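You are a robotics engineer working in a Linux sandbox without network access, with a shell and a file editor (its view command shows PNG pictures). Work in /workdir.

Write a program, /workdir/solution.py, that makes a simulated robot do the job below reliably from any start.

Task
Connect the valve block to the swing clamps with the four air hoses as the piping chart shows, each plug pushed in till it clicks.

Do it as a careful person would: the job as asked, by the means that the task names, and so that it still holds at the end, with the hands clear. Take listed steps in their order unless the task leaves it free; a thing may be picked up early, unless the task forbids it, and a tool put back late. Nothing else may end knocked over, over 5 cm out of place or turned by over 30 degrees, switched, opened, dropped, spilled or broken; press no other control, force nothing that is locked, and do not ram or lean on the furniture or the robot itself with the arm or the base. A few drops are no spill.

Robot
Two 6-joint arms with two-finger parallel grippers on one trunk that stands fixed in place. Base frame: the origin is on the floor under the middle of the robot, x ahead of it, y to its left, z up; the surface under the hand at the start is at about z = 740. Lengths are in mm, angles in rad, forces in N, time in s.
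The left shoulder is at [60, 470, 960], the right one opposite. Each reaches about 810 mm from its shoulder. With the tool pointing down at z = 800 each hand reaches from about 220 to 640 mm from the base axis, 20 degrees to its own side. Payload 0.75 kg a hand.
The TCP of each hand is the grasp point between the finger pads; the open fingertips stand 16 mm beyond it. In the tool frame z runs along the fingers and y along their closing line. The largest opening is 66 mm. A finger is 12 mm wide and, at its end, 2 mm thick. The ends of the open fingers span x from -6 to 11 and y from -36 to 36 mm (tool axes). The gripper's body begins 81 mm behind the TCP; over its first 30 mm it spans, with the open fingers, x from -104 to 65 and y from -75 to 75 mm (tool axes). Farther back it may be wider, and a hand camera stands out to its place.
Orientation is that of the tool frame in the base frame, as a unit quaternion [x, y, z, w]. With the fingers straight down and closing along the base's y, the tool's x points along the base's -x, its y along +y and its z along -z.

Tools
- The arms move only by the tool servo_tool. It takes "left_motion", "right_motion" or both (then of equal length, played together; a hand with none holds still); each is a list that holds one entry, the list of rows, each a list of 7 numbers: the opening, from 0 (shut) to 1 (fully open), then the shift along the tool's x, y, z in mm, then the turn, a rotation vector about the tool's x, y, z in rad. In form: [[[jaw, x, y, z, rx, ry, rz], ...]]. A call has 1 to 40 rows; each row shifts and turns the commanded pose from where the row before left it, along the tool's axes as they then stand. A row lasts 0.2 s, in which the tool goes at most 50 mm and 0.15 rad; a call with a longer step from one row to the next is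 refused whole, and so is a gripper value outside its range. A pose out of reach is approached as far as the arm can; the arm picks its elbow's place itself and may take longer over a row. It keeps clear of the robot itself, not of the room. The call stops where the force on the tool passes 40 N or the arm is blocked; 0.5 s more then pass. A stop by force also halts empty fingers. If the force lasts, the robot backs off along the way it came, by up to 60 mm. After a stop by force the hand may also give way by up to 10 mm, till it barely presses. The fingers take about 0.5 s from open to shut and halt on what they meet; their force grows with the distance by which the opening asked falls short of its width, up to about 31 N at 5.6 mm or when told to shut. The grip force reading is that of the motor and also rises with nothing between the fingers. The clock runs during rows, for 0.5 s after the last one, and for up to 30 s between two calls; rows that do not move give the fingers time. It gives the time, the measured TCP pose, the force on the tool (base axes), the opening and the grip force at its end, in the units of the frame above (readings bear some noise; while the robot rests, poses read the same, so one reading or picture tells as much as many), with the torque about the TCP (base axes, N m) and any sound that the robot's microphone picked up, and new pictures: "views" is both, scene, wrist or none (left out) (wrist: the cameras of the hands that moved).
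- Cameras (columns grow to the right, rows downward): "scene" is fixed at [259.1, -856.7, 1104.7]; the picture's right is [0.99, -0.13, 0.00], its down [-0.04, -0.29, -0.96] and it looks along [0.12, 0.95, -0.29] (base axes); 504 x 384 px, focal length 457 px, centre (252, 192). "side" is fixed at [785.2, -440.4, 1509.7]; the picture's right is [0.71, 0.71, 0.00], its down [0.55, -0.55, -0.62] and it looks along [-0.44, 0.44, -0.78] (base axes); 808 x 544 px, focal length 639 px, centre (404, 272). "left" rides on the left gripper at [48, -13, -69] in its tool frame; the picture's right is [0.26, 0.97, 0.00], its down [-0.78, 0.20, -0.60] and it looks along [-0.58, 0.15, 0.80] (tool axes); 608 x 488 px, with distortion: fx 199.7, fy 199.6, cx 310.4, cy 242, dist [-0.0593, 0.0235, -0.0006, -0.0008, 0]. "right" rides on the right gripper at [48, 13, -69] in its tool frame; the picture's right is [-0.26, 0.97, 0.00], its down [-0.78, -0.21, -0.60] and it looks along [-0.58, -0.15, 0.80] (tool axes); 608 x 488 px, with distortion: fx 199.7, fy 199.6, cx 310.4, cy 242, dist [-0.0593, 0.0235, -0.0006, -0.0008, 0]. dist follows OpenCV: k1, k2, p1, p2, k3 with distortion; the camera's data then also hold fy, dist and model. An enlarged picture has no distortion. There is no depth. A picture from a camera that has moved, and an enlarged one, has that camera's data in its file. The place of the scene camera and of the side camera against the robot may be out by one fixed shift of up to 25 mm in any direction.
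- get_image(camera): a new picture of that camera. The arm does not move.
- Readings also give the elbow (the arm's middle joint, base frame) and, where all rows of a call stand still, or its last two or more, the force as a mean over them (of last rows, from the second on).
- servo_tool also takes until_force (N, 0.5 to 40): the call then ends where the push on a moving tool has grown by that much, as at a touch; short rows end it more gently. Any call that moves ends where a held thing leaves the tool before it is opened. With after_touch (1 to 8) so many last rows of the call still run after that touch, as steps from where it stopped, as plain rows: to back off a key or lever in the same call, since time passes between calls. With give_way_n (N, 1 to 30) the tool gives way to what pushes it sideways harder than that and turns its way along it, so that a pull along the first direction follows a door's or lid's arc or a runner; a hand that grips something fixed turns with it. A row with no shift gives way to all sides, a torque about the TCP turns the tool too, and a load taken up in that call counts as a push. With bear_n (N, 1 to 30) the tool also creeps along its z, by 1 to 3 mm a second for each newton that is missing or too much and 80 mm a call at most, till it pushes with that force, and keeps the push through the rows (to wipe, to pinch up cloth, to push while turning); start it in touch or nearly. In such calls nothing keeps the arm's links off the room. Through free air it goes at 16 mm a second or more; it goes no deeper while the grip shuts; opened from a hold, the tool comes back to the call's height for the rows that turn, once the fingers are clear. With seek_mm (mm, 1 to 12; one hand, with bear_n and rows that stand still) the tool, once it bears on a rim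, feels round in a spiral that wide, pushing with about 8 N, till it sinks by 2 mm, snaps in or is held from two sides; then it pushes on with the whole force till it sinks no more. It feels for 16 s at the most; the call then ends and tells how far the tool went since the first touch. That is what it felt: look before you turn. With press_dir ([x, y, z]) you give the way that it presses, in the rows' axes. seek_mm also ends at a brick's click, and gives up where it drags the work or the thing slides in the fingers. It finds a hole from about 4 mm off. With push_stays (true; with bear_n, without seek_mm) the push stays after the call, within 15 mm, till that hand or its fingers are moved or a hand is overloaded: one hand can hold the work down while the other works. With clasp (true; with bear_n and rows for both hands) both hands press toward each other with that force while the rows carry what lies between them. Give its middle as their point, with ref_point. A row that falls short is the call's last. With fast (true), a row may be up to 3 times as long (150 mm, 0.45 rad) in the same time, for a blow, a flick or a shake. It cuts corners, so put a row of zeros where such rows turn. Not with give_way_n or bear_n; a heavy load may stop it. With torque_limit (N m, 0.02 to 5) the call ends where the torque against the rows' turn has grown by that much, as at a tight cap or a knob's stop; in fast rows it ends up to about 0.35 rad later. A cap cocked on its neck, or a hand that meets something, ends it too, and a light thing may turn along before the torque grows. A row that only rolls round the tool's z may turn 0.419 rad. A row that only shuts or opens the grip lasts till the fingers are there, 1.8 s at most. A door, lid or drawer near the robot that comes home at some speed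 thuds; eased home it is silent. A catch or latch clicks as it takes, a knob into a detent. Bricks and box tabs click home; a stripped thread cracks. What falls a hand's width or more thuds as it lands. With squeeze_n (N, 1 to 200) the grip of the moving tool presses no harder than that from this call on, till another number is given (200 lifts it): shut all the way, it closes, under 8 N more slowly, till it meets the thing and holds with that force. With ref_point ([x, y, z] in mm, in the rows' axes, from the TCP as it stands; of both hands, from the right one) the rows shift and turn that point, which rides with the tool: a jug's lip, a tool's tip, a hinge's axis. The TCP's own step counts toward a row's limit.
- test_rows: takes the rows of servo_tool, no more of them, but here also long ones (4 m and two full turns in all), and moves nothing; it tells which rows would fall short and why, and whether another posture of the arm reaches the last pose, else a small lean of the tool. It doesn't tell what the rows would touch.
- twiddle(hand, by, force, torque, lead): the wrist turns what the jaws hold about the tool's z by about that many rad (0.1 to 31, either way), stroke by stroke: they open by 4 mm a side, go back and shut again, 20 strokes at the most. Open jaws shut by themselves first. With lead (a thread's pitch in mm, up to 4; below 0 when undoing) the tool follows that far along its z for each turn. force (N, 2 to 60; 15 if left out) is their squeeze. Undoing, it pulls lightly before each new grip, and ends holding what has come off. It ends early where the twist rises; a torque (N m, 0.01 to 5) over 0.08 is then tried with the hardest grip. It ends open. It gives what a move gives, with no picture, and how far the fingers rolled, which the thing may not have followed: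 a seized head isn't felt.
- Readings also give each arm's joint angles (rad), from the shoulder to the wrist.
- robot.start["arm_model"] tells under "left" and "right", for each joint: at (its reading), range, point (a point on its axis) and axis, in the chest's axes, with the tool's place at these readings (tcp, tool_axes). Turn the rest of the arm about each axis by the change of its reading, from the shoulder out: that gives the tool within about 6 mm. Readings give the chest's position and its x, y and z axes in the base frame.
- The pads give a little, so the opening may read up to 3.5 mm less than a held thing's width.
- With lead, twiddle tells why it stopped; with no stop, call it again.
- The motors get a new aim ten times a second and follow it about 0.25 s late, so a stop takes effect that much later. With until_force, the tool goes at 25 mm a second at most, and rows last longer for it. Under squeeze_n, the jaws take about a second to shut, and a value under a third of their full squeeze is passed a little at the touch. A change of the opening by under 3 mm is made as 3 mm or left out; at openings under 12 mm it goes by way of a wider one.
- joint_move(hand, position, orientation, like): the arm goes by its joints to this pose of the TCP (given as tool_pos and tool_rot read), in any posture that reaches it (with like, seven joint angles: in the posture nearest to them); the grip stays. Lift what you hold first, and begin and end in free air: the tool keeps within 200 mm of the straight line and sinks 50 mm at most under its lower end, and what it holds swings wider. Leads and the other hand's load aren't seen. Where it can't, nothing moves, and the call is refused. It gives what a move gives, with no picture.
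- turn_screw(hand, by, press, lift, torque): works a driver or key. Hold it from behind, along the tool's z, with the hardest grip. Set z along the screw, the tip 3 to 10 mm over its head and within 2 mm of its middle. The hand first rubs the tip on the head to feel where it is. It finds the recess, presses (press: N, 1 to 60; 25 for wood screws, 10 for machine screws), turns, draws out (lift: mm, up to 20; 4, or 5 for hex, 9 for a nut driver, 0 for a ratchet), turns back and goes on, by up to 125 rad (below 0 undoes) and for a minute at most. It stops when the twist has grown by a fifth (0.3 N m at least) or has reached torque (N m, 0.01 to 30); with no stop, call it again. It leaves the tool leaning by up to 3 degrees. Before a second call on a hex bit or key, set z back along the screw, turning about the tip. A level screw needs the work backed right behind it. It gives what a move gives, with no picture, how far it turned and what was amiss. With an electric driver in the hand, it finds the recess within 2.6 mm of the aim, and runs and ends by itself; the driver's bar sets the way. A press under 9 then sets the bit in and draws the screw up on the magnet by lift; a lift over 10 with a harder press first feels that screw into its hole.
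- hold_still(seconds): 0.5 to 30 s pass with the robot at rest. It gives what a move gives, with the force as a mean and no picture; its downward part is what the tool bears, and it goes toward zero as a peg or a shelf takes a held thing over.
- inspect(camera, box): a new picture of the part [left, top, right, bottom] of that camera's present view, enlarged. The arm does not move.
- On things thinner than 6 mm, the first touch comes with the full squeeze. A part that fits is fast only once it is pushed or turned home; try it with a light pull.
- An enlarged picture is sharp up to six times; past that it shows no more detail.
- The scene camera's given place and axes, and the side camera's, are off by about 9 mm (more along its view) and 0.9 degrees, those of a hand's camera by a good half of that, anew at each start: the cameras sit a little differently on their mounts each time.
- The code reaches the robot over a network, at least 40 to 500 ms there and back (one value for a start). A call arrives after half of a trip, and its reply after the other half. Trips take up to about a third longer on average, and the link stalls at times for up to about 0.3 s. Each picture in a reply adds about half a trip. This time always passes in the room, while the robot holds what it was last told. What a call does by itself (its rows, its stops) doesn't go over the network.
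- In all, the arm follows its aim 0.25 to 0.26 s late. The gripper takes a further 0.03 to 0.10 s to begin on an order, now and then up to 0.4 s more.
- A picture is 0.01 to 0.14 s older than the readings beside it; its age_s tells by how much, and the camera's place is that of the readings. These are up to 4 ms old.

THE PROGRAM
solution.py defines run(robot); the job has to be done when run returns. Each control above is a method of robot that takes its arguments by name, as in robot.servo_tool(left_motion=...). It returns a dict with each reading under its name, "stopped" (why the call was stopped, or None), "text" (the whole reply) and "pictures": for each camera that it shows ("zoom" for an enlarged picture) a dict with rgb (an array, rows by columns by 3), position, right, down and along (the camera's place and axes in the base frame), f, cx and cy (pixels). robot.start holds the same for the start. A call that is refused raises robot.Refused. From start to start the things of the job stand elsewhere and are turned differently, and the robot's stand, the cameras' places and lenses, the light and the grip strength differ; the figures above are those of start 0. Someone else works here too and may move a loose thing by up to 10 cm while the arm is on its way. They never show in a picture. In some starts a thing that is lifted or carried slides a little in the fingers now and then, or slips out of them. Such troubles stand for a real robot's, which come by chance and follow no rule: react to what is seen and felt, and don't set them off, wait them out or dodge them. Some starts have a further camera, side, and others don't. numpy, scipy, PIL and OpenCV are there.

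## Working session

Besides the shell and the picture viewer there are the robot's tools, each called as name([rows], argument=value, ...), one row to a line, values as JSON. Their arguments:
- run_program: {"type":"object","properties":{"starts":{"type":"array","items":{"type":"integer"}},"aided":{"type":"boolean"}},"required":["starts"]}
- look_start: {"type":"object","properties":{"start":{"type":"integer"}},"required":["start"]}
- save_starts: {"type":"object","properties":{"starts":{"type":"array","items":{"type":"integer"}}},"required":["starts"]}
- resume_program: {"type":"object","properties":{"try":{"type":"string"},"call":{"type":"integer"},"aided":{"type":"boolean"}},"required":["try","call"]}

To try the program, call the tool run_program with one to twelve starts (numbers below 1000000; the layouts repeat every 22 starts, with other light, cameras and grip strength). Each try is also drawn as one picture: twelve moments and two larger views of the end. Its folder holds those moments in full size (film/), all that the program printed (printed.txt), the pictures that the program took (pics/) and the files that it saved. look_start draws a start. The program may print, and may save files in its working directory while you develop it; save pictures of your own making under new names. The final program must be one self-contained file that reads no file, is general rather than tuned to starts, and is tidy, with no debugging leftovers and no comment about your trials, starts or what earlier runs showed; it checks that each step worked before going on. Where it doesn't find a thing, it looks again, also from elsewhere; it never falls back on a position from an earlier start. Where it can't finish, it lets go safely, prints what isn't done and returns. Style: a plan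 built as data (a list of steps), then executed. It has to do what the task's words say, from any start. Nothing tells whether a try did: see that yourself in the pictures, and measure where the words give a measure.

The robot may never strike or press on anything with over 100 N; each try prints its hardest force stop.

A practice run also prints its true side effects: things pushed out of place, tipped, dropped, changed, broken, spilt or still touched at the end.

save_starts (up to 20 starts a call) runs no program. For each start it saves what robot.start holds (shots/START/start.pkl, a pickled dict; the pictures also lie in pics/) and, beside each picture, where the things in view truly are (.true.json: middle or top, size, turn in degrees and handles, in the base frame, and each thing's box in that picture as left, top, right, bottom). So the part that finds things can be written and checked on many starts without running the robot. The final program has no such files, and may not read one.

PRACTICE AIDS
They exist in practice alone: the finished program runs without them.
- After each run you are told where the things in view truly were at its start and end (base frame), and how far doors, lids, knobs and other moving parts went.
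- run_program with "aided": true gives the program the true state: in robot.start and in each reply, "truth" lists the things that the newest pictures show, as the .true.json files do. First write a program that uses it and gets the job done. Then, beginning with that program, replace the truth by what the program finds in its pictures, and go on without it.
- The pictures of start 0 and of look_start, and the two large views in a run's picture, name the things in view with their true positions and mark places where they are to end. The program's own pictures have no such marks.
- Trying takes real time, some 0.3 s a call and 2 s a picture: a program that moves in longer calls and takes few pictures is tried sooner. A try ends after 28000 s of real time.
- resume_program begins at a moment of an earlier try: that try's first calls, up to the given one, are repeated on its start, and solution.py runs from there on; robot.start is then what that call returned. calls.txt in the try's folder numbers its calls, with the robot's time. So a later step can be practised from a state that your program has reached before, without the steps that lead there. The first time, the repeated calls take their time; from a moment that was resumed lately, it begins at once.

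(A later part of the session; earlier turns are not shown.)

```bash
cd /workdir; sed -n 1,420p solution.py
```

```text
"""Connect a valve block to two swing clamps with four air hoses, as the piping chart shows.

Lengths are in mm and forces in N. A stance is a hand pose as [x, y, z, heading, pitch, roll]:
the point between the fingertips, then three angles in degrees. At heading 0 the camera side of
the hand faces ahead, pitch leans the hand back from the vertical, and roll leans it sideways.
"""
import itertools
from collections import Counter, namedtuple
from functools import partial

import cv2
import numpy as np
from scipy.optimize import least_squares
from scipy.spatial.transform import Rotation

X, Y, Z = np.eye(3)

# The parts
TABLE = 740.0
PORT_HEIGHT, TABLE_EDGE = 45.0, -255.0  # the table's front edge is given from the ports
PORTS = dict(zip("1234ABCD", (0.0, -40.0, -80.0, -120.0, -232.0, -272.0, -342.0, -382.0)))
VALVE_PORTS, CLAMP_PORTS = "1234", "ABCD"
BORE_RADIUS, FACE_RADIUS, COLLAR_RADIUS, COLLAR_LENGTH = 4.2, 8.5, 9.15, 11.0
COLOURS = ("red", "yellow", "green", "blue")
HEX_RADIUS, HEX_LENGTH, NIPPLE_LENGTH = 8.08, 24.0, 15.0
LYING = TABLE + 7.0
HOSE_SPAN = 400.0  # how far from its port the other end of a hose may be taken
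CHART_BAR, CHART_RING = 5.65, 0.44  # length of a coloured bar and radius of a ring, in row spacings
# What stands round the ports, as boxes measured from port 1: plates, bodies, their tops, chart, table
OBSTACLES = np.array([[(10, -432, -60), (150, 50, -33)], [(18, -408, -60), (150, 30, 30)],
                      [(26, -408, -60), (150, 30, 67)], [(95, -560, -60), (400, 180, 230)],
                      [(-900, -900, -200), (900, 900, -56)]])

# The hands
FULL_OPENING = 66.0
FINGERTIP = np.array([2.2, 0.0, 16.0])
JOINT_LOW = np.array([-3.0, -3.0, 0.45, -2.92, 0.2, -2.92])
JOINT_HIGH = np.array([3.0, -0.19, 2.3, 2.92, 2.1, 2.92])
JOINT_STIFFNESS = np.array([70.0, 190.0, 170.0, 80.0, 80.0, 10.0]) * 1000
JOINT_PLAY = np.array([5.5, 11.5, 6.5, 1.5, 1.5, 2.5]) / 1000
SWING_TORQUE = 8200.0  # N mm; a little more and the robot takes the arm to be blocked
STAND = np.array([176.0, np.inf, 852.0])  # the robot's own stand reaches up to this corner
JOINT_DOUBT = np.radians([1.0, 1.0, 1.0, 2.5, 2.0, 2.5])


class Setback(Exception):
    """An action did not work out; the step it belongs to may be tried again."""


# ---------------------------------------------------------------- geometry

def norm(v):
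    return np.linalg.norm(v, axis=-1)


def unit(v):
    return np.asarray(v, float) / norm(v)[..., None]


def ramp(x, zero, one):
    return np.clip((x - zero) / (one - zero), 0, 1)


def lattice(*axes):
    return np.stack(np.meshgrid(*axes, indexing="ij"), -1)


def box_around(centre, half):
    return centre + lattice(*[(-1, 1)] * 3).reshape(-1, 3) * half


def turn(rotvec):
    return Rotation.from_rotvec(rotvec).as_matrix()


def about(axis, angle):
    return turn(np.multiply.outer(angle, axis))


def facing(heading):
    """Level axes whose x points along a heading, in degrees."""
    return about(Z, np.radians(heading))


def rotvec_of(rot):
    return Rotation.from_matrix(rot).as_rotvec()


def wrapped(degrees):
    return (degrees + 180) % 360 - 180


def crossing(a, b):
    """The angle between two lines with these headings."""
    return wrapped(2 * (a - b)) / 2


def heading_of(direction):
    return np.degrees(np.arctan2(direction[1], direction[0]))


def attitude(stance):
    """The tool's axes in a stance, or in each of several."""
    angles = np.asarray(stance, float)[..., [3, 5, 4]] * [1, 1, -1]
    return Rotation.from_euler("ZXY", angles, degrees=True).as_matrix() * [1, -1, -1]


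def stance_of(pos, rot, near_heading):
    heading, roll, pitch = Rotation.from_matrix(rot * [1, -1, -1]).as_euler("ZXY", degrees=True)
    return np.r_[pos, near_heading + wrapped(heading - near_heading), -pitch, roll]


def shifted(stance, shift):
    return stance + np.r_[shift, 0, 0, 0]


def trace(stances, step=40.0, swing=7.0):
    """Closely spaced stances along straight lines through the given ones, the first left out."""
    parts = []
    for a, b in zip(stances, stances[1:]):
        count = int(max(norm(b[:3] - a[:3]) / step, norm(b[3:] - a[3:]) / swing)) + 1
        parts.append(np.linspace(a, b, count + 1)[1:])
    return np.vstack(parts)


# ---------------------------------------------------------------- pictures

class View:
    """An enlarged picture with its camera's pose; the bare table has brightness 1 in it."""

    def __init__(self, picture, pos, rot, white):
        self.pos, self.rot, self.focal = pos, rot, picture["f"]
        self.centre = np.array([picture["cx"], picture["cy"]]) - 0.5
        self.image = cv2.GaussianBlur(picture["rgb"].astype(np.float32), (0, 0), 0.8) / np.float32(white)
        self.hidden = np.zeros(self.image.shape[:2], np.uint8)

    def project(self, points):
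        local = (points - self.pos) @ self.rot
        return local[..., :2] / np.maximum(local[..., 2:], 1e-3) * self.focal + self.centre

    def rays(self, pixels):
        flat = (pixels - self.centre) / self.focal
        return unit(np.concatenate([flat, np.ones_like(flat[..., :1])], -1) @ self.rot.T)

    def hide(self, points):
        """Mark what lies behind the convex body with these corners."""
        corners = np.clip(self.project(points), -2e4, 2e4).astype(np.int32)
        cv2.fillConvexPoly(self.hidden, cv2.convexHull(corners), 1)

    def shows(self, pixels):
        return sample(1 - self.hidden, pixels) > 0


def sample(image, pixels):
    """The image's values at an array of pixel positions, zero outside it."""
    maps = np.clip(pixels, -1e4, 1e4).astype(np.float32).reshape(len(pixels), -1, 2)
    values = cv2.remap(image, maps[..., 0], maps[..., 1], cv2.INTER_LINEAR)
    return values.reshape(pixels.shape[:-1] + image.shape[2:])


def paints(image):
    """Soft masks: anything from brass to yellow, then each of COLOURS."""
    hue, saturation, value = cv2.split(cv2.cvtColor(image + np.float32(0.03), cv2.COLOR_RGB2HSV))
    painted = ramp(saturation, 0.25, 0.42) * ramp(value, 0.15, 0.25)

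    def band(a, b, c, d):
        return ramp(hue, a, b) * ramp(hue, d, c)

    masks = [band(18, 26, 62, 72), ramp(np.abs(hue - 180), 158, 166), band(39, 45, 62, 72),
             band(85, 100, 165, 180), band(195, 205, 240, 255)]
    return (np.dstack(masks) * painted[..., None]).astype(np.float32)


# An outline is an array with a row for each sample of an edge: its point, its tangent, the
# outward direction, the change of colour outward (zeros: any change) and a weight.
BRIGHTER, OFF_BRASS, NONE = (3, 3, 3), (-6, -4, 10), (0, 0, 0)


def straight_edge(a, b, count, outward=NONE, change=NONE, weight=1.0):
    points = a + np.outer((np.arange(count) + 0.5) / count, b - a)
    return np.c_[points, np.tile([*unit(b - a), *outward, *change, weight], (count, 1))]


def round_edge(x, radius, change=NONE):
    outward = about(X, np.linspace(0, 2 * np.pi, 60, endpoint=False)) @ Y
    return np.c_[x * X + radius * outward, np.cross(X, outward), outward, np.tile([*change, 1], (60, 1))]


def finger_corners(opening, side, length):
    """The corners of a finger's end and of its section so far behind, from the fingertip point."""
    end = np.array([[5, opening / 2 + 1.3, 0], [5, opening / 2, 0], [-5, opening / 2, 0]])
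    behind = end[[0, 2]] + length * np.array([[0.24, 0.35, -1], [-0.15, 0, -1]])
    return np.vstack([behind[0], end, behind[1]]) * [1, side, 1]


def finger_outline(opening):
    edges = []
    for side in (-1, 1):
        a, b, c, d, e = finger_corners(opening, side, 14)
        edges += [straight_edge(a, b, 16, X, BRIGHTER), straight_edge(b, c, 2, X, BRIGHTER),
                  straight_edge(c, d, 14, -side * Y, BRIGHTER), straight_edge(d, e, 12, -side * Y, BRIGHTER, 0.5)]
    return np.vstack(edges)


def plug_outline(eye):
    """The hexagon's edges that face the eye. The origin is its shoulder; x runs to the nipple."""
    corners = HEX_RADIUS * about(X, np.arange(6) * np.pi / 3) @ Y
    seen = unit(corners + np.roll(corners, -1, 0)) @ eye > 7.0
    back, edges = -HEX_LENGTH * X, []
    for k, (a, b) in enumerate(zip(corners, np.roll(corners, -1, 0))):
        if seen[k] and seen[k - 1]:
            edges.append(straight_edge(a + back, a, 20, weight=0.5))
        elif seen[k] or seen[k - 1]:
            edges.append(straight_edge(a + back, a, 20, a, OFF_BRASS))
        if seen[k]:
            edges += [straight_edge(a, b, 8, X, OFF_BRASS), straight_edge(a + back, b + back, 6, weight=0.7)]
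    return np.vstack(edges)


def port_outline(eye):
    """A port's bore, its face and the bevel behind that. The origin is the mouth; x runs inward."""
    bevel = round_edge(1.2, COLLAR_RADIUS)
    return np.vstack([round_edge(-0.2, BORE_RADIUS, BRIGHTER), round_edge(0, FACE_RADIUS),
                      bevel[bevel[:, 6:9] @ unit(eye * [0, 1, 1]) > 0.3]])


Fit = namedtuple("Fit", "pos rot support share")


def fit_outline(view, outline, pos, rot, doubt, reaches, start=None):
    """Shift and turn a part until its outline lies on the picture's edges.

    outline(eye) gives the part's edges, pos and rot its expected pose, doubt the spread of that
    pose in the part's own axes, and reaches how many pixels each round searches across an edge.
    """
    doubt, state = np.asarray(doubt, float), np.zeros(6)
    if start is not None:
        state = np.r_[(start[0] - pos) @ rot, rotvec_of(rot.T @ start[1])] / doubt

    def pose(s):
        return pos + rot @ (s * doubt)[:3], rot @ turn((s * doubt)[3:])

    def drawn(points, s):
        origin, axes = pose(s)
        return view.project(points @ axes.T + origin)

    for reach in reaches:
        origin, axes = pose(state)
        edges = outline((view.pos - origin) @ axes)
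        points, change = edges[:, :3], edges[:, 9:12]
        pixels = drawn(points, state)
        along = unit(drawn(points + 0.1 * edges[:, 3:6], state) - pixels)
        across = along[:, ::-1] * [-1, 1]
        across[((drawn(points + 0.1 * edges[:, 6:9], state) - pixels) * across).sum(1) < 0] *= -1
        offsets = np.arange(-reach - 1, reach + 2)
        patch = lattice(np.arange(-reach - 2, reach + 3), np.arange(-2, 3))
        profile = sample(view.image, pixels[:, None, None] + patch[..., :1] * across[:, None, None]
                         + patch[..., 1:] * along[:, None, None]).mean(2)
        slope = profile[:, 2:] - profile[:, :-2]
        slope = np.where(change.any(1)[:, None], np.einsum("ijk,ik->ij", slope, change), 10 * norm(slope))
        peak = 1 + np.argmax((slope * np.exp(-0.35 * (offsets / reach) ** 2))[:, 1:-1], 1)
        before, top, after = (slope[np.arange(len(peak)), peak + k] for k in (-1, 0, 1))
        fine = np.clip(0.5 * (before - after) / np.minimum(before - 2 * top + after, -1e-9), -0.5, 0.5)
        found = pixels + (offsets[peak] + fine)[:, None] * across
        weight = edges[:, 12] * view.shows(pixels)
        trust = weight * np.clip(top, 0, 1) * (top >= np.maximum(before, after))

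        def misses(s):
            return ((drawn(points, s) - found) * across).sum(1)

        for tightening in (2.0, 2.8, 3.6, 4.4):
            miss, scale = misses(state), max(1.0, reach / tightening)
            slopes = np.stack([(misses(state + 0.01 * e) - miss) / 0.01 for e in np.eye(6)], 1)
            weighted = slopes.T * trust / (scale + miss ** 2 / scale) ** 2
            state = state - np.linalg.solve(weighted @ slopes + np.eye(6), weighted @ miss + state)
    support = trust[np.abs(misses(state)) < 1.5].sum()
    return Fit(*pose(state), support, support / max(weight.sum(), 1.0))


def find_fingers(view, opening):
    """Where the open fingers lie in a view that is given in the hand's own axes."""
    edges = finger_outline(opening)
    across = np.arange(-18, 18.1, 1.2)
    shifts = lattice(across, across, np.arange(-24, 24.1, 1.5)).reshape(-1, 3) @ view.rot.T
    points, outward = shifts[:, None] + edges[::3, :3], edges[::3, 6:9]
    light = np.minimum(view.image.mean(2), 0.7)
    contrast = sample(light, view.project(points + outward)) - sample(light, view.project(points - outward))
    return fit_outline(view, lambda eye: edges, np.zeros(3), np.eye(3), [8, 8, 8, 0.01, 0.005, 0.01],
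                       [6, 4, 4, 3], start=(shifts[np.argmax(contrast.mean(1))], np.eye(3)))


def find_bores(view, low, high, height, step=1.0):
    """Dark bores in bright collars that face the robot, as rows of x, y, z and contrast."""
    points = lattice(np.arange(low[0], high[0], step), np.arange(low[1], high[1], step), [height])[:, :, 0]
    light = np.log(view.image.mean(2) + 0.05)
    pixels = view.project(points)
    sideways, upward = view.project(points + Y) - pixels, view.project(points + Z) - pixels

    def ring(radius, count):
        return np.array([sample(light, pixels + radius * (np.cos(a) * sideways + np.sin(a) * upward))
                         for a in np.arange(count) * 2 * np.pi / count])

    bore, collar = ring(2.2, 6), ring(6.6, 10)
    contrast = (collar.min(0) - bore.max(0)) * view.shows(pixels)
    centring = ((collar.mean(0) - ring(3.2, 8).mean(0)) * (contrast > 0.25)).astype(np.float32)
    peaks = (centring > 0) & (centring == cv2.dilate(centring, np.ones((int(25 / step) | 1,) * 2)))
    return np.c_[points[peaks], contrast[peaks]]


def find_plug(view, pos, rot):
    """The pose of a held plug that is expected about here; it may have rolled or slid."""
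    fits = []
    for slid in (0, -6, 6):
        for roll, widest in ((0, 3), (0, 0), (20, 0), (40, 0)):
            fits.append(fit_outline(view, plug_outline, pos + slid * rot[:, 0], rot @ about(X, np.radians(roll)),
                                    [5, 3, 3, 0.3, 0.15, 0.1], [30, 20, 12, 8, 6, 4, 3, 3][widest:]))
        best = max(fits, key=lambda fit: fit.support)
        if best.share > 0.75:
            break
    return best


def find_port(view, expected, axes):
    """The mouth of the port that is expected about here; None if it isn't seen."""
    bores = find_bores(view, expected[:2] - 17, expected[:2] + 17, expected[2], 0.5)
    bore, spread = bores[bores[:, 3].argmax(), :3] if len(bores) else expected, [4, 4, 0.1, 1e-4, 0.03, 0.03]
    bore = fit_outline(view, lambda eye: round_edge(0, 4.5, BRIGHTER), bore, axes, spread, [12, 8, 5, 3]).pos
    fits = [fit_outline(view, port_outline, bore + depth * unit(view.pos - bore), axes, [3, 3, 3, *spread[3:]], [5, 4, 3, 3])
            for depth in (-6, -3, 0, 3, 6)]
    best = max(fits, key=lambda fit: fit.support)
    return best if best.support > 35 and best.share > 0.5 else None


def bare_nipple(view, shoulder):
    """The gap between a plug's shoulder and its port, from where the brass nut behind the port's collar begins."""
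    depths, top = np.arange(7, 32, 0.25), COLLAR_RADIUS * unit((view.pos - shoulder) * [0, 1, 1])
    points = shoulder + np.multiply.outer(depths, X)[:, None] + about(X, np.linspace(-0.5, 0.5, 9)) @ top
    brass = paints(sample(view.image, view.project(points)))[..., 0].mean(1) > 0.5
    return depths[brass.argmax() if brass.any() else -1] - COLLAR_LENGTH


def name_bores(bores):
    """Tell by their spacing which of the bores is which port."""
    offsets, best, named = np.array(list(PORTS.values())), 0.0, {}
    bores = bores[np.argsort(-bores[:, 1])]
    for a, b in itertools.combinations(bores[:, :2], 2):
        for i, j in itertools.combinations(offsets, 2):
            along = (b - a) / (j - i)
            if 0.8 < along[1] < 1.25 and abs(along[0]) < 0.45:
                gaps = norm((a + np.outer(offsets - i, along))[:, None] - bores[:, :2])
                score = ramp(gaps.min(1), 12, 2).sum() - abs(along[1] - 1)
                if score > best:
                    best = score
                    named = {name: bores[gap.argmin(), :3] for name, gap in zip(PORTS, gaps) if gap.min() < 10}
    return named if len(named) >= 4 else {}


Find = namedtuple("Find", "pos heading colour score")  # of a plug, pos is its hexagon's middle


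class TopView:
    """The paints of a view, laid out on a level plane at a pixel to the mm."""

    def __init__(self, view, middle, half):
        self.points = middle + lattice(np.arange(-half[0], half[0]), np.arange(-half[1], half[1]), [0])[:, :, 0]
        pixels = view.project(self.points)
        masks = paints(sample(view.image, pixels))
        self.masks = cv2.blur(np.dstack([masks, masks.max(2)]), (2, 2), anchor=(0, 0))
        self.shown = view.shows(pixels)

    def scan(self, seeds, parts, rate, headings, least, apart):
        """Lay a pattern of parts on each seed at each heading and keep the finds that rate best.

        rate takes each part's mean masks and gives a score for each of COLOURS.
        """
        seeds = np.argwhere(seeds & self.shown)
        if not len(seeds):
            return []
        scores = []
        for axes in facing(headings)[:, :2, :2]:
            places = (seeds[:, None] - 0.5 + part.reshape(-1, 2) @ axes.T for part in parts)
            scores.append(rate(*(sample(self.masks, place[..., ::-1]).mean(1) for place in places)))
        scores, finds = np.stack(scores, 1), []
        for i in np.argsort(-scores.max((1, 2))):
            pos, (heading, colour) = self.points[tuple(seeds[i])], divmod(scores[i].argmax(), len(COLOURS))
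            if scores[i].max() > least and all(norm(pos - find.pos) > apart for find in finds):
                finds.append(Find(pos, wrapped(headings[heading]), COLOURS[colour], scores[i].max()))
        return finds

    def plugs(self, step=2):
        """Brass bodies with a bare nipple ahead and a coloured boot behind, the clearest first."""
        def rate(body, flanks, nipple, boot):
            shape = body[:, 0] ** 2 * (1 - 0.8 * flanks[:, 0]) * (1 - nipple[:, 0]) * (1 - 0.6 * nipple[:, 5])
            return shape[:, None] * boot[:, 1:5]

        seeds = np.zeros_like(self.shown)
        seeds[::step, ::step] = cv2.blur(self.masks[..., 0], (11, 11))[::step, ::step] > 0.55
        parts = [lattice([-10, -6, -2, 2, 6, 10], [-5.5, -2, 2, 5.5]), lattice([-8, -4, 0, 4, 8], [-10.5, 10.5]),
                 lattice([14.5, 17, 20, 23, 26], [-5, -2, 2, 5]), lattice([-14.5, -17, -19.5], [-2.5, 0, 2.5])]
        return self.scan(seeds, parts, rate, np.arange(0, 360, 4), 0.25, 15)

    def leeway(self, plug, opening):
        """How far to its left a plug is best taken for a finger to come down between it and its neighbour."""
        shifts = [0.0]
        for other in self.plugs():
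            if other.score > 0.45 and other.colour != plug.colour:
                body = other.pos + np.outer(np.arange(-14, 15, 4), facing(other.heading)[:, 0])
                shifts += [-np.sign(y) * np.clip((opening + 3 - abs(y)) / 2, 0, 5)
                           for x, y, _ in (body - plug.pos) @ facing(plug.heading) if -15 < x < 5]
        return max(shifts) + min(shifts)

    def hose(self, colour):
        """Places where a hose runs straight with room for a finger on each side, the freest first."""
        def rate(core, flanks, zone):
            free = ramp(flanks[:, 5:], 0.35, 0) * ramp(zone[:, 5:] - zone[:, 1:5], 0.15, 0.03)
            return core[:, 1:5] * free * [colour == other for other in COLOURS]

        parts = [lattice(np.arange(-9, 10, 3), across) for across in ([-1.5, 1.5], [-12, -9, -6, 6, 9, 12], np.arange(-12, 13, 3))]
        return self.scan(self.masks[..., 1 + COLOURS.index(colour)] > 0.8, parts, rate, np.arange(0, 180, 6), 0.4, 8)
```

```bash
cd /workdir; sed -n 420,900p solution.py
```

```text
    def clutter(self, pos):
        """The share of the table round a point that hoses and plugs cover."""
        near = (norm(self.points[..., :2] - pos[:2]) < 32) & self.shown
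        return (self.masks[near, 5].sum() + 20) / (near.sum() + 200)


def glyph(ink):
    """A character's ink, cut to its box, scaled to a square and made ready for comparing."""
    x, y, width, height = cv2.boundingRect(ink)
    square = cv2.resize(ink[y:y + height, x:x + width].astype(np.float32), (24, 24), interpolation=cv2.INTER_AREA)
    square = cv2.GaussianBlur(square, (0, 0), 1.5).ravel()
    return unit(square - square.mean() + 1e-6)


def read_labels(crops, names):
    """Share the names out among pictures of ringed characters; None unless the reading is clear."""
    samples = []
    for crop in crops:
        dark = crop < (np.percentile(crop, 3) + np.percentile(crop, 80)) / 2
        dark &= norm(lattice(*[np.linspace(-1, 1, len(crop))] * 2)) < 0.66
        count, labels, stats, _ = cv2.connectedComponentsWithStats(dark.astype(np.uint8))
        if count < 2:
            return None
        samples.append(glyph((labels == 1 + stats[1:, cv2.CC_STAT_AREA].argmax()).astype(np.uint8)))
    printed = [[glyph(cv2.putText(np.zeros((120, 120), np.uint8), name, (15, 100), font, 3, 1, 10)) for name in names]
               for font in (cv2.FONT_HERSHEY_SIMPLEX, cv2.FONT_HERSHEY_COMPLEX)]
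    likeness = np.einsum("ik,fjk->fij", samples, printed).max(0)
    ranked = sorted(itertools.permutations(range(4)), key=lambda order: -likeness[range(4), order].sum())
    best, second = (likeness[range(4), order] for order in ranked[:2])
    return [names[i] for i in ranked[0]] if best.min() > 0.4 and best.sum() - second.sum() > 0.2 else None


def read_chart(view, beyond):
    """The chart's rows as (valve port, colour, clamp port), or None. It stands past x = beyond."""
    rays = view.rays(lattice(*map(np.arange, view.hidden.shape))[..., ::-1])
    behind = view.pos[2] + rays[..., 2] / np.maximum(rays[..., 0], 1e-6) * (beyond - view.pos[0]) > TABLE
    bars = []
    for colour, mask in zip(COLOURS, np.moveaxis(paints(view.image)[..., 1:], -1, 0)):
        count, labels, stats, _ = cv2.connectedComponentsWithStats(((mask > 0.5) & behind).astype(np.uint8))
        lines = []
        for label in 1 + np.flatnonzero(stats[1:, cv2.CC_STAT_AREA] > 150):
            pixels = np.argwhere(labels == label)[:, ::-1]
            _, spread, (along, _) = np.linalg.svd(pixels - pixels.mean(0), full_matrices=False)
            if spread[0] > 8 * spread[1] and abs(along[0]) > 0.7:
                run = (pixels - pixels.mean(0)) @ along * np.sign(along[0])
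                lines.append((spread[0], pixels[run < run.min() + 3].mean(0), pixels[run > run.max() - 3].mean(0)))
        if not lines:
            return None
        bars.append((colour, *max(lines, key=lambda line: line[0])[1:]))
    bars.sort(key=lambda bar: bar[1][1] + bar[2][1])
    ends = lattice(np.arange(4.0), [0, CHART_BAR])[..., ::-1]
    warp, _ = cv2.findHomography(ends.reshape(-1, 2), np.array([bar[1:] for bar in bars]).reshape(-1, 2))
    if warp is None:
        return None
    patch = lattice(*[np.linspace(-0.5, 0.5, 80)] * 2)[..., ::-1]
    sides = []
    for side, names in enumerate((VALVE_PORTS, CLAMP_PORTS)):
        centres = ends[:, side] + [CHART_RING * (2 * side - 1), 0]
        sides.append(read_labels([sample(view.image, cv2.perspectiveTransform(patch + centre, warp)).mean(2)
                                  for centre in centres], names))
    return list(zip(sides[0], [bar[0] for bar in bars], sides[1])) if all(sides) else None


# ---------------------------------------------------------------- the arms

class Arm:
    """One arm with its hand and camera. Its poses are corrected for the joints' zero errors."""

    def __init__(self, robot, side):
        self.robot, self.side, self.sign = robot, side, 1 if side == "left" else -1
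        model = robot.start["arm_model"][side]
        shoulder, elbow, wrist = np.array(model["point"])[[1, 3, 5]]
        self.shoulder = shoulder + robot.start["chest position"]
        self.upper, self.fore = norm(elbow - shoulder), norm(wrist - elbow)
        self.hand = norm(model["tcp"] - wrist) * Z + FINGERTIP
        self.zero_error, self.lead, self.load = np.zeros(6), np.zeros(6), np.zeros(6)
        self.heading, self.jaw, self.clicks = 180.0 * self.sign, FULL_OPENING, 0
        self.take(robot.start)
        self.command = self.read_pose
        self.lens = robot.start["pictures"][side]
        pos, rot = self.read_pose
        self.mount = ((self.lens["position"] - pos) @ rot,
                      turn(rotvec_of(rot.T @ np.c_[self.lens["right"], self.lens["down"], self.lens["along"]])))
        self.white = np.ones(3)

    def joints(self, pos, rot):
        """Swing, dip, elbow bend and the three wrist angles that give a fingertip pose."""
        reach = pos - rot @ self.hand - self.shoulder
        span, swing = norm(reach), np.arctan2(reach[..., 1], reach[..., 0])
        bend = np.arccos(np.clip((span ** 2 - self.upper ** 2 - self.fore ** 2) / (2 * self.upper * self.fore), -1, 1))
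        dip = -np.arcsin(reach[..., 2] / span) - np.arctan2(np.sin(bend), self.upper / self.fore + np.cos(bend))
        wrist = np.swapaxes(about(Z, swing) @ about(Y, dip + bend + np.pi / 2), -1, -2) @ rot
        return np.stack([swing, dip, bend, np.arctan2(wrist[..., 1, 2], wrist[..., 0, 2]),
                         np.arccos(np.clip(wrist[..., 2, 2], -1, 1)), np.arctan2(wrist[..., 2, 1], -wrist[..., 2, 0])], -1)

    def pose(self, joints):
        swing, dip, bend, twist, tilt, spin = np.moveaxis(joints, -1, 0)
        upper = about(Z, swing) @ about(Y, dip + np.pi / 2)
        fore = upper @ about(Y, bend)
        rot = fore @ about(Z, twist) @ about(Y, tilt) @ about(Z, spin)
        return self.shoulder + self.upper * upper[..., 2] + self.fore * fore[..., 2] + rot @ self.hand, rot

    def readings_for(self, path):
        return self.joints(path[:, :3], attitude(path)) - self.zero_error

    def joint_room(self, path):
        """How far, in rad, the joints stay from their limits along a path; below 0 it can't be done."""
        joints = self.readings_for(path)
        if np.abs(np.diff(joints, axis=0)).max(initial=0) > 0.9:
            return -1.0
        return np.minimum(joints - JOINT_LOW, JOINT_HIGH - joints).min()

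    def take(self, reply):
        rot = Rotation.from_quat(reply[self.side + "_tool_rot"]).as_matrix()
        self.read_pose = (reply[self.side + "_tool_pos"] + rot @ FINGERTIP, rot)
        self.reading = self.joints(*self.read_pose)
        self.opening, self.force = reply[self.side + "_grip_width"], np.array(reply[self.side + "_ft_force"])
        self.locate()

    def locate(self):
        self.pos, self.rot = self.pose(self.reading + self.zero_error)
        self.stance = stance_of(self.pos, self.rot, self.heading)

    def rows_through(self, poses, step, swing=0.145):
        """servo_tool rows that take the commanded pose through these fingertip poses."""
        rows, (pos, rot) = [], self.command
        tcp = pos - rot @ FINGERTIP
        for pos, goal in poses:
            shift, rotation = pos - goal @ FINGERTIP - tcp, rotvec_of(rot.T @ goal)
            count = int(max(norm(shift) / step, norm(rotation) / swing)) + 1
            for _ in range(count):
                rows.append([self.jaw / FULL_OPENING, *(shift @ rot / count).tolist(), *(rotation / count).tolist()])
                rot = rot @ turn(rotation / count)
            tcp = tcp + shift
        return rows

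    def can_follow(self, stances):
        """Whether the arm can go through these stances, by its joints and by the robot's own test."""
        stances = [self.stance, *stances]
        if self.joint_room(trace(stances)) < min(0.0, self.joint_room(self.stance[None])) - 0.03:
            return False
        path = trace(stances, 150.0, 20.0)[:40]
        rows = self.rows_through(map(self.pose, self.readings_for(path)), 1000.0, 3.0)
        try:
            return "every row is in reach" in self.robot.test_rows(**{self.side + "_motion": [rows]})
        except self.robot.Refused:
            return False

    def start_afresh(self):
        """Take it that the robot now holds the pose that the hand has got to."""
        self.command, self.lead, self.load = self.read_pose, np.zeros(6), np.zeros(6)

    def play(self, rows):
        """Run the rows and rest for a moment. Tells whether they ran to their end."""
        rows = rows + [[self.jaw / FULL_OPENING] + [0.0] * 6]
        for first in range(0, len(rows), 40):
            try:
                reply = self.robot.servo_tool(**{self.side + "_motion": [rows[first:first + 40]]})
            except self.robot.Refused:
                reply = None
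            else:
                self.take(reply)
                self.clicks += any(sound in str(reply.get("heard")) for sound in ("snap", "click"))
            if reply is None or reply["stopped"]:
                self.start_afresh()
                return False
        return True

    def move(self, *stances, step=40.0, force=NONE, learn=1.0):
        """Go through the stances, allowing for the joints' sag and play, and end pushing with force.

        learn is the share of the remaining error that is put down to sag; 0 where the hand touches.
        """
        path = trace([self.stance, *stances], max(step, 10.0))
        goals = self.readings_for(path)
        slack = np.clip((self.joints(*self.command) - self.reading - self.lead - self.load) / JOINT_PLAY, -1, 1)
        pos, _ = self.pose(goals[-1] + np.vstack([np.zeros(6), 1e-4 * np.eye(6)]))
        self.load = (pos[1:] - pos[0]) / 1e-4 @ np.asarray(force) / JOINT_STIFFNESS
        commands, moved = [], np.zeros(6)
        for goal, travel in zip(goals, np.diff(goals, axis=0, prepend=[self.reading])):
            share = ramp(np.abs(travel), 0, 1e-3)
            slack, moved = slack + share * (np.sign(travel) - slack), np.maximum(moved, share)
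            commands.append(self.pose(goal + self.lead + self.load + slack * JOINT_PLAY))
        rows = self.rows_through(commands, step + 9 * (step > 9))
        self.command, self.heading = commands[-1], path[-1, 3]
        if not self.play(rows):
            return False
        asked, felt = np.cross(self.pos - self.shoulder, [force, -self.force])[:, 2]
        gave_up = abs(asked) > SWING_TORQUE / 2 and felt / asked < 0.4
        if gave_up or norm(self.pos - path[-1, :3]) > 25:
            self.start_afresh()
            return False
        self.lead += learn * moved * np.clip(goals[-1] - self.reading, -0.03, 0.03)
        return True

    def bearable(self, force):
        """This force, turned along the arm as far as needed to spare the weak swing joint; its x stays."""
        lever = self.pos - self.shoulder
        torque = np.cross(lever, force)[2]
        return force - (torque - np.clip(torque, -SWING_TORQUE, SWING_TORQUE)) / lever[0] * Y

    def go(self, *stances, **options):
        if not self.move(*stances, **options):
            raise Setback(f"the {self.side} arm was stopped on its way")

    def grip(self, opening):
        self.jaw = opening
        self.play([[opening / FULL_OPENING] + [0.0] * 6] * 2)

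    def look(self, points):
        """An enlarged picture of the part of the hand camera's view in which these points lie."""
        pos, rot = self.pos + self.rot @ self.mount[0], self.rot @ self.mount[1]
        local = (np.reshape(points, (-1, 3)) - pos) @ rot
        flat = local[:, :2] / np.maximum(local[:, 2:], 0.4 * norm(local)[:, None])
        radius = norm(flat)[:, None] ** 2
        flat = flat * (1 + radius * np.polyval(self.lens["dist"][1::-1], np.minimum(radius, 2.5)))
        size = np.array(self.lens["rgb"].shape[1::-1])
        pixels = np.clip(flat * self.lens["f"] + [self.lens["cx"], self.lens["cy"]], 0, size)
        half = size / 2 * max(1 / 6, *np.ptp(pixels, axis=0) / size)
        middle = np.clip((pixels.min(0) + pixels.max(0)) / 2, half, size - half)
        box = np.r_[middle - half, middle + half].round().astype(int).tolist()
        try:
            view = View(self.robot.inspect(camera=self.side, box=box)["pictures"]["zoom"], pos, rot, self.white)
        except self.robot.Refused:
            raise Setback(f"the {self.side} camera gives no picture") from None
        for side in (-1, 1):
            corners = finger_corners(self.opening - 0.6, side, 40) + 0.3 * unit([1, 0, 1])
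            view.hide(np.vstack([corners, corners[0] - 20 * X]) @ self.rot.T + self.pos)
        return view

    def calibrate_camera(self):
        """Measure the table's colour and the camera's place from a picture of the open fingers."""
        self.white = np.ones(3)
        view = self.look(self.pos + lattice([-25, 50], [-55, 55], [0]).reshape(-1, 3) @ self.rot.T)
        lit = view.image.reshape(-1, 3)
        self.white = np.median(lit[lit.mean(1) > 0.6 * np.percentile(lit.mean(1), 85)], 0)
        view.image /= np.float32(self.white)
        view.hidden[:] = 0
        view.pos, view.rot = self.mount
        fit = find_fingers(view, self.opening)
        if fit.share > 0.7:
            self.mount = ((view.pos - fit.pos) @ fit.rot, fit.rot.T @ view.rot)
        return fit.share


# ---------------------------------------------------------------- where the hands can go

HAND_POINTS = np.vstack([lattice(*spans).reshape(-1, 3) for spans in (
    *[(*np.outer([5 + 0.28 * min(h, 62), 13 + 0.39 * min(h, 62)], [-1, 0, 1]), [-h]) for h in (0, 10, 20, 30, 40, 50, 62, 80)],
    ((-24, 23), (-77, -40, 40, 77), (-97, -151)), ((25, 50, 75), (-36, 0, 36), (-78, -120)),
    ((-106, -60), (-27, 27), (-124, -147, -170)), ((-45, 45), (-45, 45), (-240,)))])
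HOLD = np.array([-3.0, 0.0, -4.5])  # the fingertip point, from the middle of a held plug's hexagon
HOVERS, STAND_OFFS = (70.0, 28.0, 10.0), (45.0, 22.0, 8.0)
HALF_IN = 9.5  # how deep a nipple goes before the latch resists
BOOT = 15.0  # how far behind the usual hold the fingers close on the hose's boot
HOSE_CURVE = np.array([(-20, 0), (-45, 0), (-70, 0), (-100, 10), (-130, 40), (-150, 85), (-155, 140)])  # from a port, y inward

Grasp = namedtuple("Grasp", "heading pitch roll")
Transfer = namedtuple("Transfer", "cost arm hold grasp route")


def holding(pos, grasp, above=0.0):
    """The stance that holds the plug or hose at this point, or hovers above it."""
    axes = facing(grasp.heading) @ about(X, np.radians(grasp.roll))
    return np.r_[pos + axes @ (HOLD + above * Z), grasp]


def side_of(port):
    """1 for the valve block's ports on the left, -1 for the clamps' on the right."""
    return 1 if port in VALVE_PORTS else -1


def cheapest(options):
    """Of tuples that begin with a cost, the possible ones in order."""
    return sorted((option for option in options if option[0] < np.inf), key=lambda option: option[0])


class PortRow:
    """The row of ports and what stands round it."""

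    def __init__(self, origin, yaw=0.0):
        self.origin, self.heading, self.axes = origin, np.degrees(yaw), about(Z, yaw)
        self.plugged = set()

    def point(self, offset):
        return self.origin + np.asarray(offset, float) @ self.axes.T

    def offset(self, points):
        return (points - self.origin) @ self.axes

    def from_edge(self, find):
        """How far from the table's front edge something lies."""
        return self.offset(find.pos)[0] - TABLE_EDGE

    def port(self, name, gap=0.0):
        return self.point([-gap, PORTS[name], 0])

    def clearance(self, path):
        """The least room between the hand and the fixed things along a path."""
        points = path[:, None, :3] + np.einsum("nij,kj->nki", attitude(path), HAND_POINTS)
        sleeves = [[(-40 * (name in self.plugged), y - 9, -9), (22, y + 9, 9)] for name, y in PORTS.items()]
        low, high = np.moveaxis(np.vstack([OBSTACLES, sleeves])[:, :, None, None], 1, 0)
        offsets = self.offset(points)
        return min(np.maximum(low - offsets, offsets - high).max(-1).min(), (points - STAND).max(-1).min())

    def cover(self, port, pos):
        """How likely a hose in this port is to lie over a point."""
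        curve = HOSE_CURVE * [1, -side_of(port)] + [0, PORTS[port]]
        return ramp(norm(curve - self.offset(pos)[:2]).min(), 55, 28)

    def hoses_between(self, a, b):
        """How many of the hoses that hang from the ports the straight way between two points runs into."""
        path = self.offset(np.linspace(a, b, 20))
        across = path[path[:, 0] > -120, 1]
        return sum(across.min(initial=np.inf) < PORTS[name] < across.max(initial=-np.inf) for name in self.plugged)

    def strain(self, arm, stances):
        """A cost for how near a path comes to the joints' limits and to things; inf if it can't be done."""
        path = np.vstack([stances[0], trace(stances, 25.0)])
        room = arm.joint_room(path)
        clearance = self.clearance(path) if room > 0 else -np.inf
        return np.inf if clearance <= -1 else 8 * ramp(room, 0.25, 0) ** 2 + 10 * ramp(clearance, 7, -1) ** 2

    def lifted(self, stance):
        """How a hand takes a plug off the table: a little up, out from under the ports, and then higher."""
        depth = self.offset(stance[:3])[0]
        return [shifted(stance, self.axes @ [min(0.0, limit - depth), 0, rise])
                for limit, rise in ((np.inf, 12), (-60, 25), (-100, 75))]

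    def grasps(self, arm, find, pitch, rolls=(0, 10, -10, 20, -20)):
        """The ways in which an arm can take something off the table at this pitch, the best first."""
        options = []
        for roll in rolls:
            grasp = Grasp(wrapped(find.heading - 130 * arm.sign) + 130 * arm.sign, pitch, roll)
            stance = holding(find.pos, grasp)
            cost = self.strain(arm, [holding(find.pos, grasp, HOVERS[0]), stance, *self.lifted(stance)])
            options.append((cost + 1.5 * (roll / 10) ** 2, grasp))
        return cheapest(options)

    def approaches(self, arm, port, pitch):
        """The ways in which an arm can push a plug into a port at this pitch, the best first."""
        options, lever = [], abs(self.port(port)[1] - arm.shoulder[1])
        for roll in range(-40, 41, 10):
            before, home = (holding(self.port(port, gap + HEX_LENGTH / 2), Grasp(self.heading, pitch, roll))
                            for gap in (STAND_OFFS[0] + NIPPLE_LENGTH, -2))
            cost = self.strain(arm, [before, home]) + (roll / 25) ** 2 + 4 * ramp(lever, 420, 620)
            options.append((cost, [shifted(before, 30 * Z - 20 * X), before, home]))
        return cheapest(options)

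    def transfers(self, arms, plug, port):
        """The ways in which one arm can take a plug from the table to a port, the best first."""
        options = []
        for arm, pitch in itertools.product(arms, (20, 25, 30, 35, 40)):
            for (pick_cost, grasp), (push_cost, approach) in itertools.product(
                    self.grasps(arm, plug, pitch)[:2], self.approaches(arm, port, pitch)[:2]):
                route = [*self.lifted(holding(plug.pos, grasp)), *approach]
                cost = pick_cost + push_cost + ((pitch - 31) / 7) ** 2 + self.strain(arm, route[2:4]) / 4
                if abs(grasp.heading - self.heading) < 200:
                    options.append(Transfer(cost, arm, plug, grasp, route))
        return cheapest(options)

    def places(self, arms, plug, port, top):
        """Better places for a plug to lie, as (cost, shift, turn)."""
        pushes = [(arm, options[0][0]) for arm in arms if (options := self.approaches(arm, port, 30))]
        ideal = self.point([-130, 100 if port in VALVE_PORTS else -440, 0])
        options = []
        for x, y in itertools.product((-190, -150, -110, -70), self.offset(plug.pos)[1] + np.arange(-160, 161, 40)):
            shift = (self.point([x, y, 0]) - plug.pos) * [1, 1, 0]
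            if norm(shift) < 35 or not -580 < y < 200:
                continue
            backward = max(0.0, -shift @ facing(plug.heading)[:, 0])
            effort = (norm(shift) / 70 + backward / 50 + 25 * top.clutter(plug.pos + shift)
                      + 6 * max(self.cover(name, plug.pos + shift) for name in PORTS if name != port)
                      + 8 * self.hoses_between(plug.pos, plug.pos + shift))
            for swing in (0, -35, 35, -70, 70):
                moved = plug._replace(pos=plug.pos + 0.85 * shift, heading=plug.heading + 0.75 * swing)
                costs = [push + cost for arm, push in pushes for cost, grasp in self.grasps(arm, moved, 30, [0])
                         if abs(grasp.heading - self.heading) < 200]
                options.append((min([*costs, 20 + norm(moved.pos - ideal) / 15]) + effort + (swing / 50) ** 2, shift, swing))
        return cheapest(options)

    def takings(self, arm, holds, plug):
        """The best ways for an arm to take hold of a plug or its hose, as (cost, hold, grasp)."""
        options = []
        for hold, flip, pitch in itertools.product(holds, (0, 180), (0, 20, 40)):
            for slant in (0,) if hold is plug else (0, -35, 35):
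                turned = hold._replace(heading=hold.heading + flip + slant)
                effort = norm(hold.pos - plug.pos) / 12 + 8 * (1 - hold.score) + abs(pitch - 15) / 20 + abs(slant) / 15
                options += [(cost + effort, hold, grasp) for cost, grasp in self.grasps(arm, turned, pitch, (0, 14, -14))]
        return cheapest(options)[:8]

    def drags(self, arms, holds, plug, places, tugs):
        """The ways in which one arm can bring a plug to one of the places, held itself or by its hose.

        tugs(hold, point) tells whether taking a hold to that point would pull on the hose's other end.
        """
        options = []
        for arm in arms:
            for cost, hold, grasp in self.takings(arm, holds, plug):
                for place_cost, shift, swing in places:
                    end = holding(plug.pos + shift + facing(swing) @ (hold.pos - plug.pos),
                                  grasp._replace(heading=grasp.heading + swing), 3)
                    route = [*self.lifted(holding(hold.pos, grasp))[:2], shifted(end, 20 * Z), end]
                    strain = np.inf if tugs(hold, end[:3]) else self.strain(arm, [*route, shifted(end, 60 * Z)])
                    if strain < np.inf:
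                        options.append(Transfer(cost + place_cost + strain / 2, arm, hold, grasp, route))
                        break
        return cheapest(options)

    def pressings(self, arms, port):
        """The ways in which an arm can get behind a plug that sits in a port, the best first."""
        boot = Find(self.port(port, NIPPLE_LENGTH - HALF_IN + HEX_LENGTH / 2 + BOOT), self.heading, None, 1.0)
        return cheapest(Transfer(cost, arm, boot, Grasp(*approach[-1][3:]), approach[-1:])
                        for arm, pitch in itertools.product(arms, (30, 25))
                        for cost, approach in self.approaches(arm, port, pitch)[:2])

    def hindrance(self, port, plugs):
        """How much speaks against doing this port next: its hose would cover loose plugs that are still to come.

        It speaks for it if its own plug lies close under the ports or near the table's edge.
        """
        covered = sum(self.cover(port, plug.pos) for name, plug in plugs.items() if name != port)
        return covered - 0.3 * ramp(self.offset(plugs[port].pos)[0], -70, -10) - 0.7 * ramp(self.from_edge(plugs[port]), 55, 30)


def adjust(arms, sightings, origin):
    """Find the joints' zero errors and the port row that best explain where the bores were seen."""
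    def misses(state):
        errors, axis = dict(zip(arms, state[:12].reshape(2, 6))), about(Z, state[15]) @ Y
        parts = [state[:12] / np.tile(JOINT_DOUBT, 2), [state[14] - TABLE - PORT_HEIGHT, state[15] / 0.005]]
        for arm, reading, names, rays in sightings:
            pos, rot = arm.pose(reading + errors[arm])
            ports = state[12:15] + np.outer([PORTS[name] for name in names], axis)
            parts += [np.cross((ports - pos) @ rot - arm.mount[0], rays).ravel() / 0.7, (pos - arm.pose(reading)[0]) / 12]
        return np.concatenate(parts)

    state = least_squares(misses, np.r_[np.zeros(12), origin, 0], loss="soft_l1", x_scale=[0.01] * 12 + [1, 1, 1, 0.01]).x
    for arm, error in zip(arms, state[:12].reshape(2, 6)):
        arm.zero_error = error
        arm.locate()
    return PortRow(state[12:15], state[15])


# ---------------------------------------------------------------- plugging in

PLUG_WIDTHS, BOOT_WIDTHS, HOSE_WIDTHS = (11.0, 15.8), (7.5, 11.0), (1.5, 7.5)
AIM_OFFSET = 1.0 * Z
SEARCH_PATTERN = [(0, 0), (0, 0), (0, -1.8), (0, 1.8), (0, -3.2), (1.8, 0), (-1.8, 0), (0, 3.2)]
# Under a steady push the plug is rocked free: by forces along y and z, and by tilts toward y and z
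ROCKING = [(0, -1, 0, 0), (0, 4, 0, 0), (0, 0, 0, 3), (0, 0, 0, -3), (0, 6, 0, 0), (0, -3, 0, 0), (0, 0, 3, 0),
           (0, 0, -3, 0), (4, 0, 0, 0), (-4, 0, 0, 0)]


class Insertion:
    """Steers a plug into a port by the hand's camera, and pushes it home."""

    def __init__(self, arm, row, port, nominal, behind=0.0):
        self.arm, self.port, self.nominal = arm, port, nominal
        self.bore, self.axes = row.port(port), row.axes
        rot = attitude(np.r_[0, 0, 0, 0, nominal[4], 0]).T
        self.held = Fit(rot @ ((HEX_LENGTH / 2 + behind) * X - HOLD), rot, 0, 0)

    def nipple(self):
        """The nipple's tip in the hand's axes."""
        return self.held.pos + NIPPLE_LENGTH * self.held.rot[:, 0]

    def tip(self):
        """The nipple's tip from the port's mouth; x is its depth."""
        return (self.arm.pos + self.arm.rot @ self.nipple() - self.bore) @ self.axes

    def inside(self, depth):
        """Whether the nipple is this deep in the bore, rather than beside the port."""
        return self.tip()[0] > depth and norm(self.tip()[1:]) < 5

    def steer(self, tip, force=NONE, tilt=(0, 0), **options):
        """Bring the tip to this place, with the plug in line with the port. Tells whether the arm ran freely."""
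        rot = attitude(self.nominal)
        rot = turn(np.cross(rot @ self.held.rot[:, 0], unit(self.axes @ [1, *np.radians(tilt)]))) @ rot
        stance = stance_of(self.bore + self.axes @ tip - rot @ self.nipple(), rot, self.nominal[3])
        free = self.arm.move(stance, force=self.arm.bearable(self.axes @ force), **options)
```

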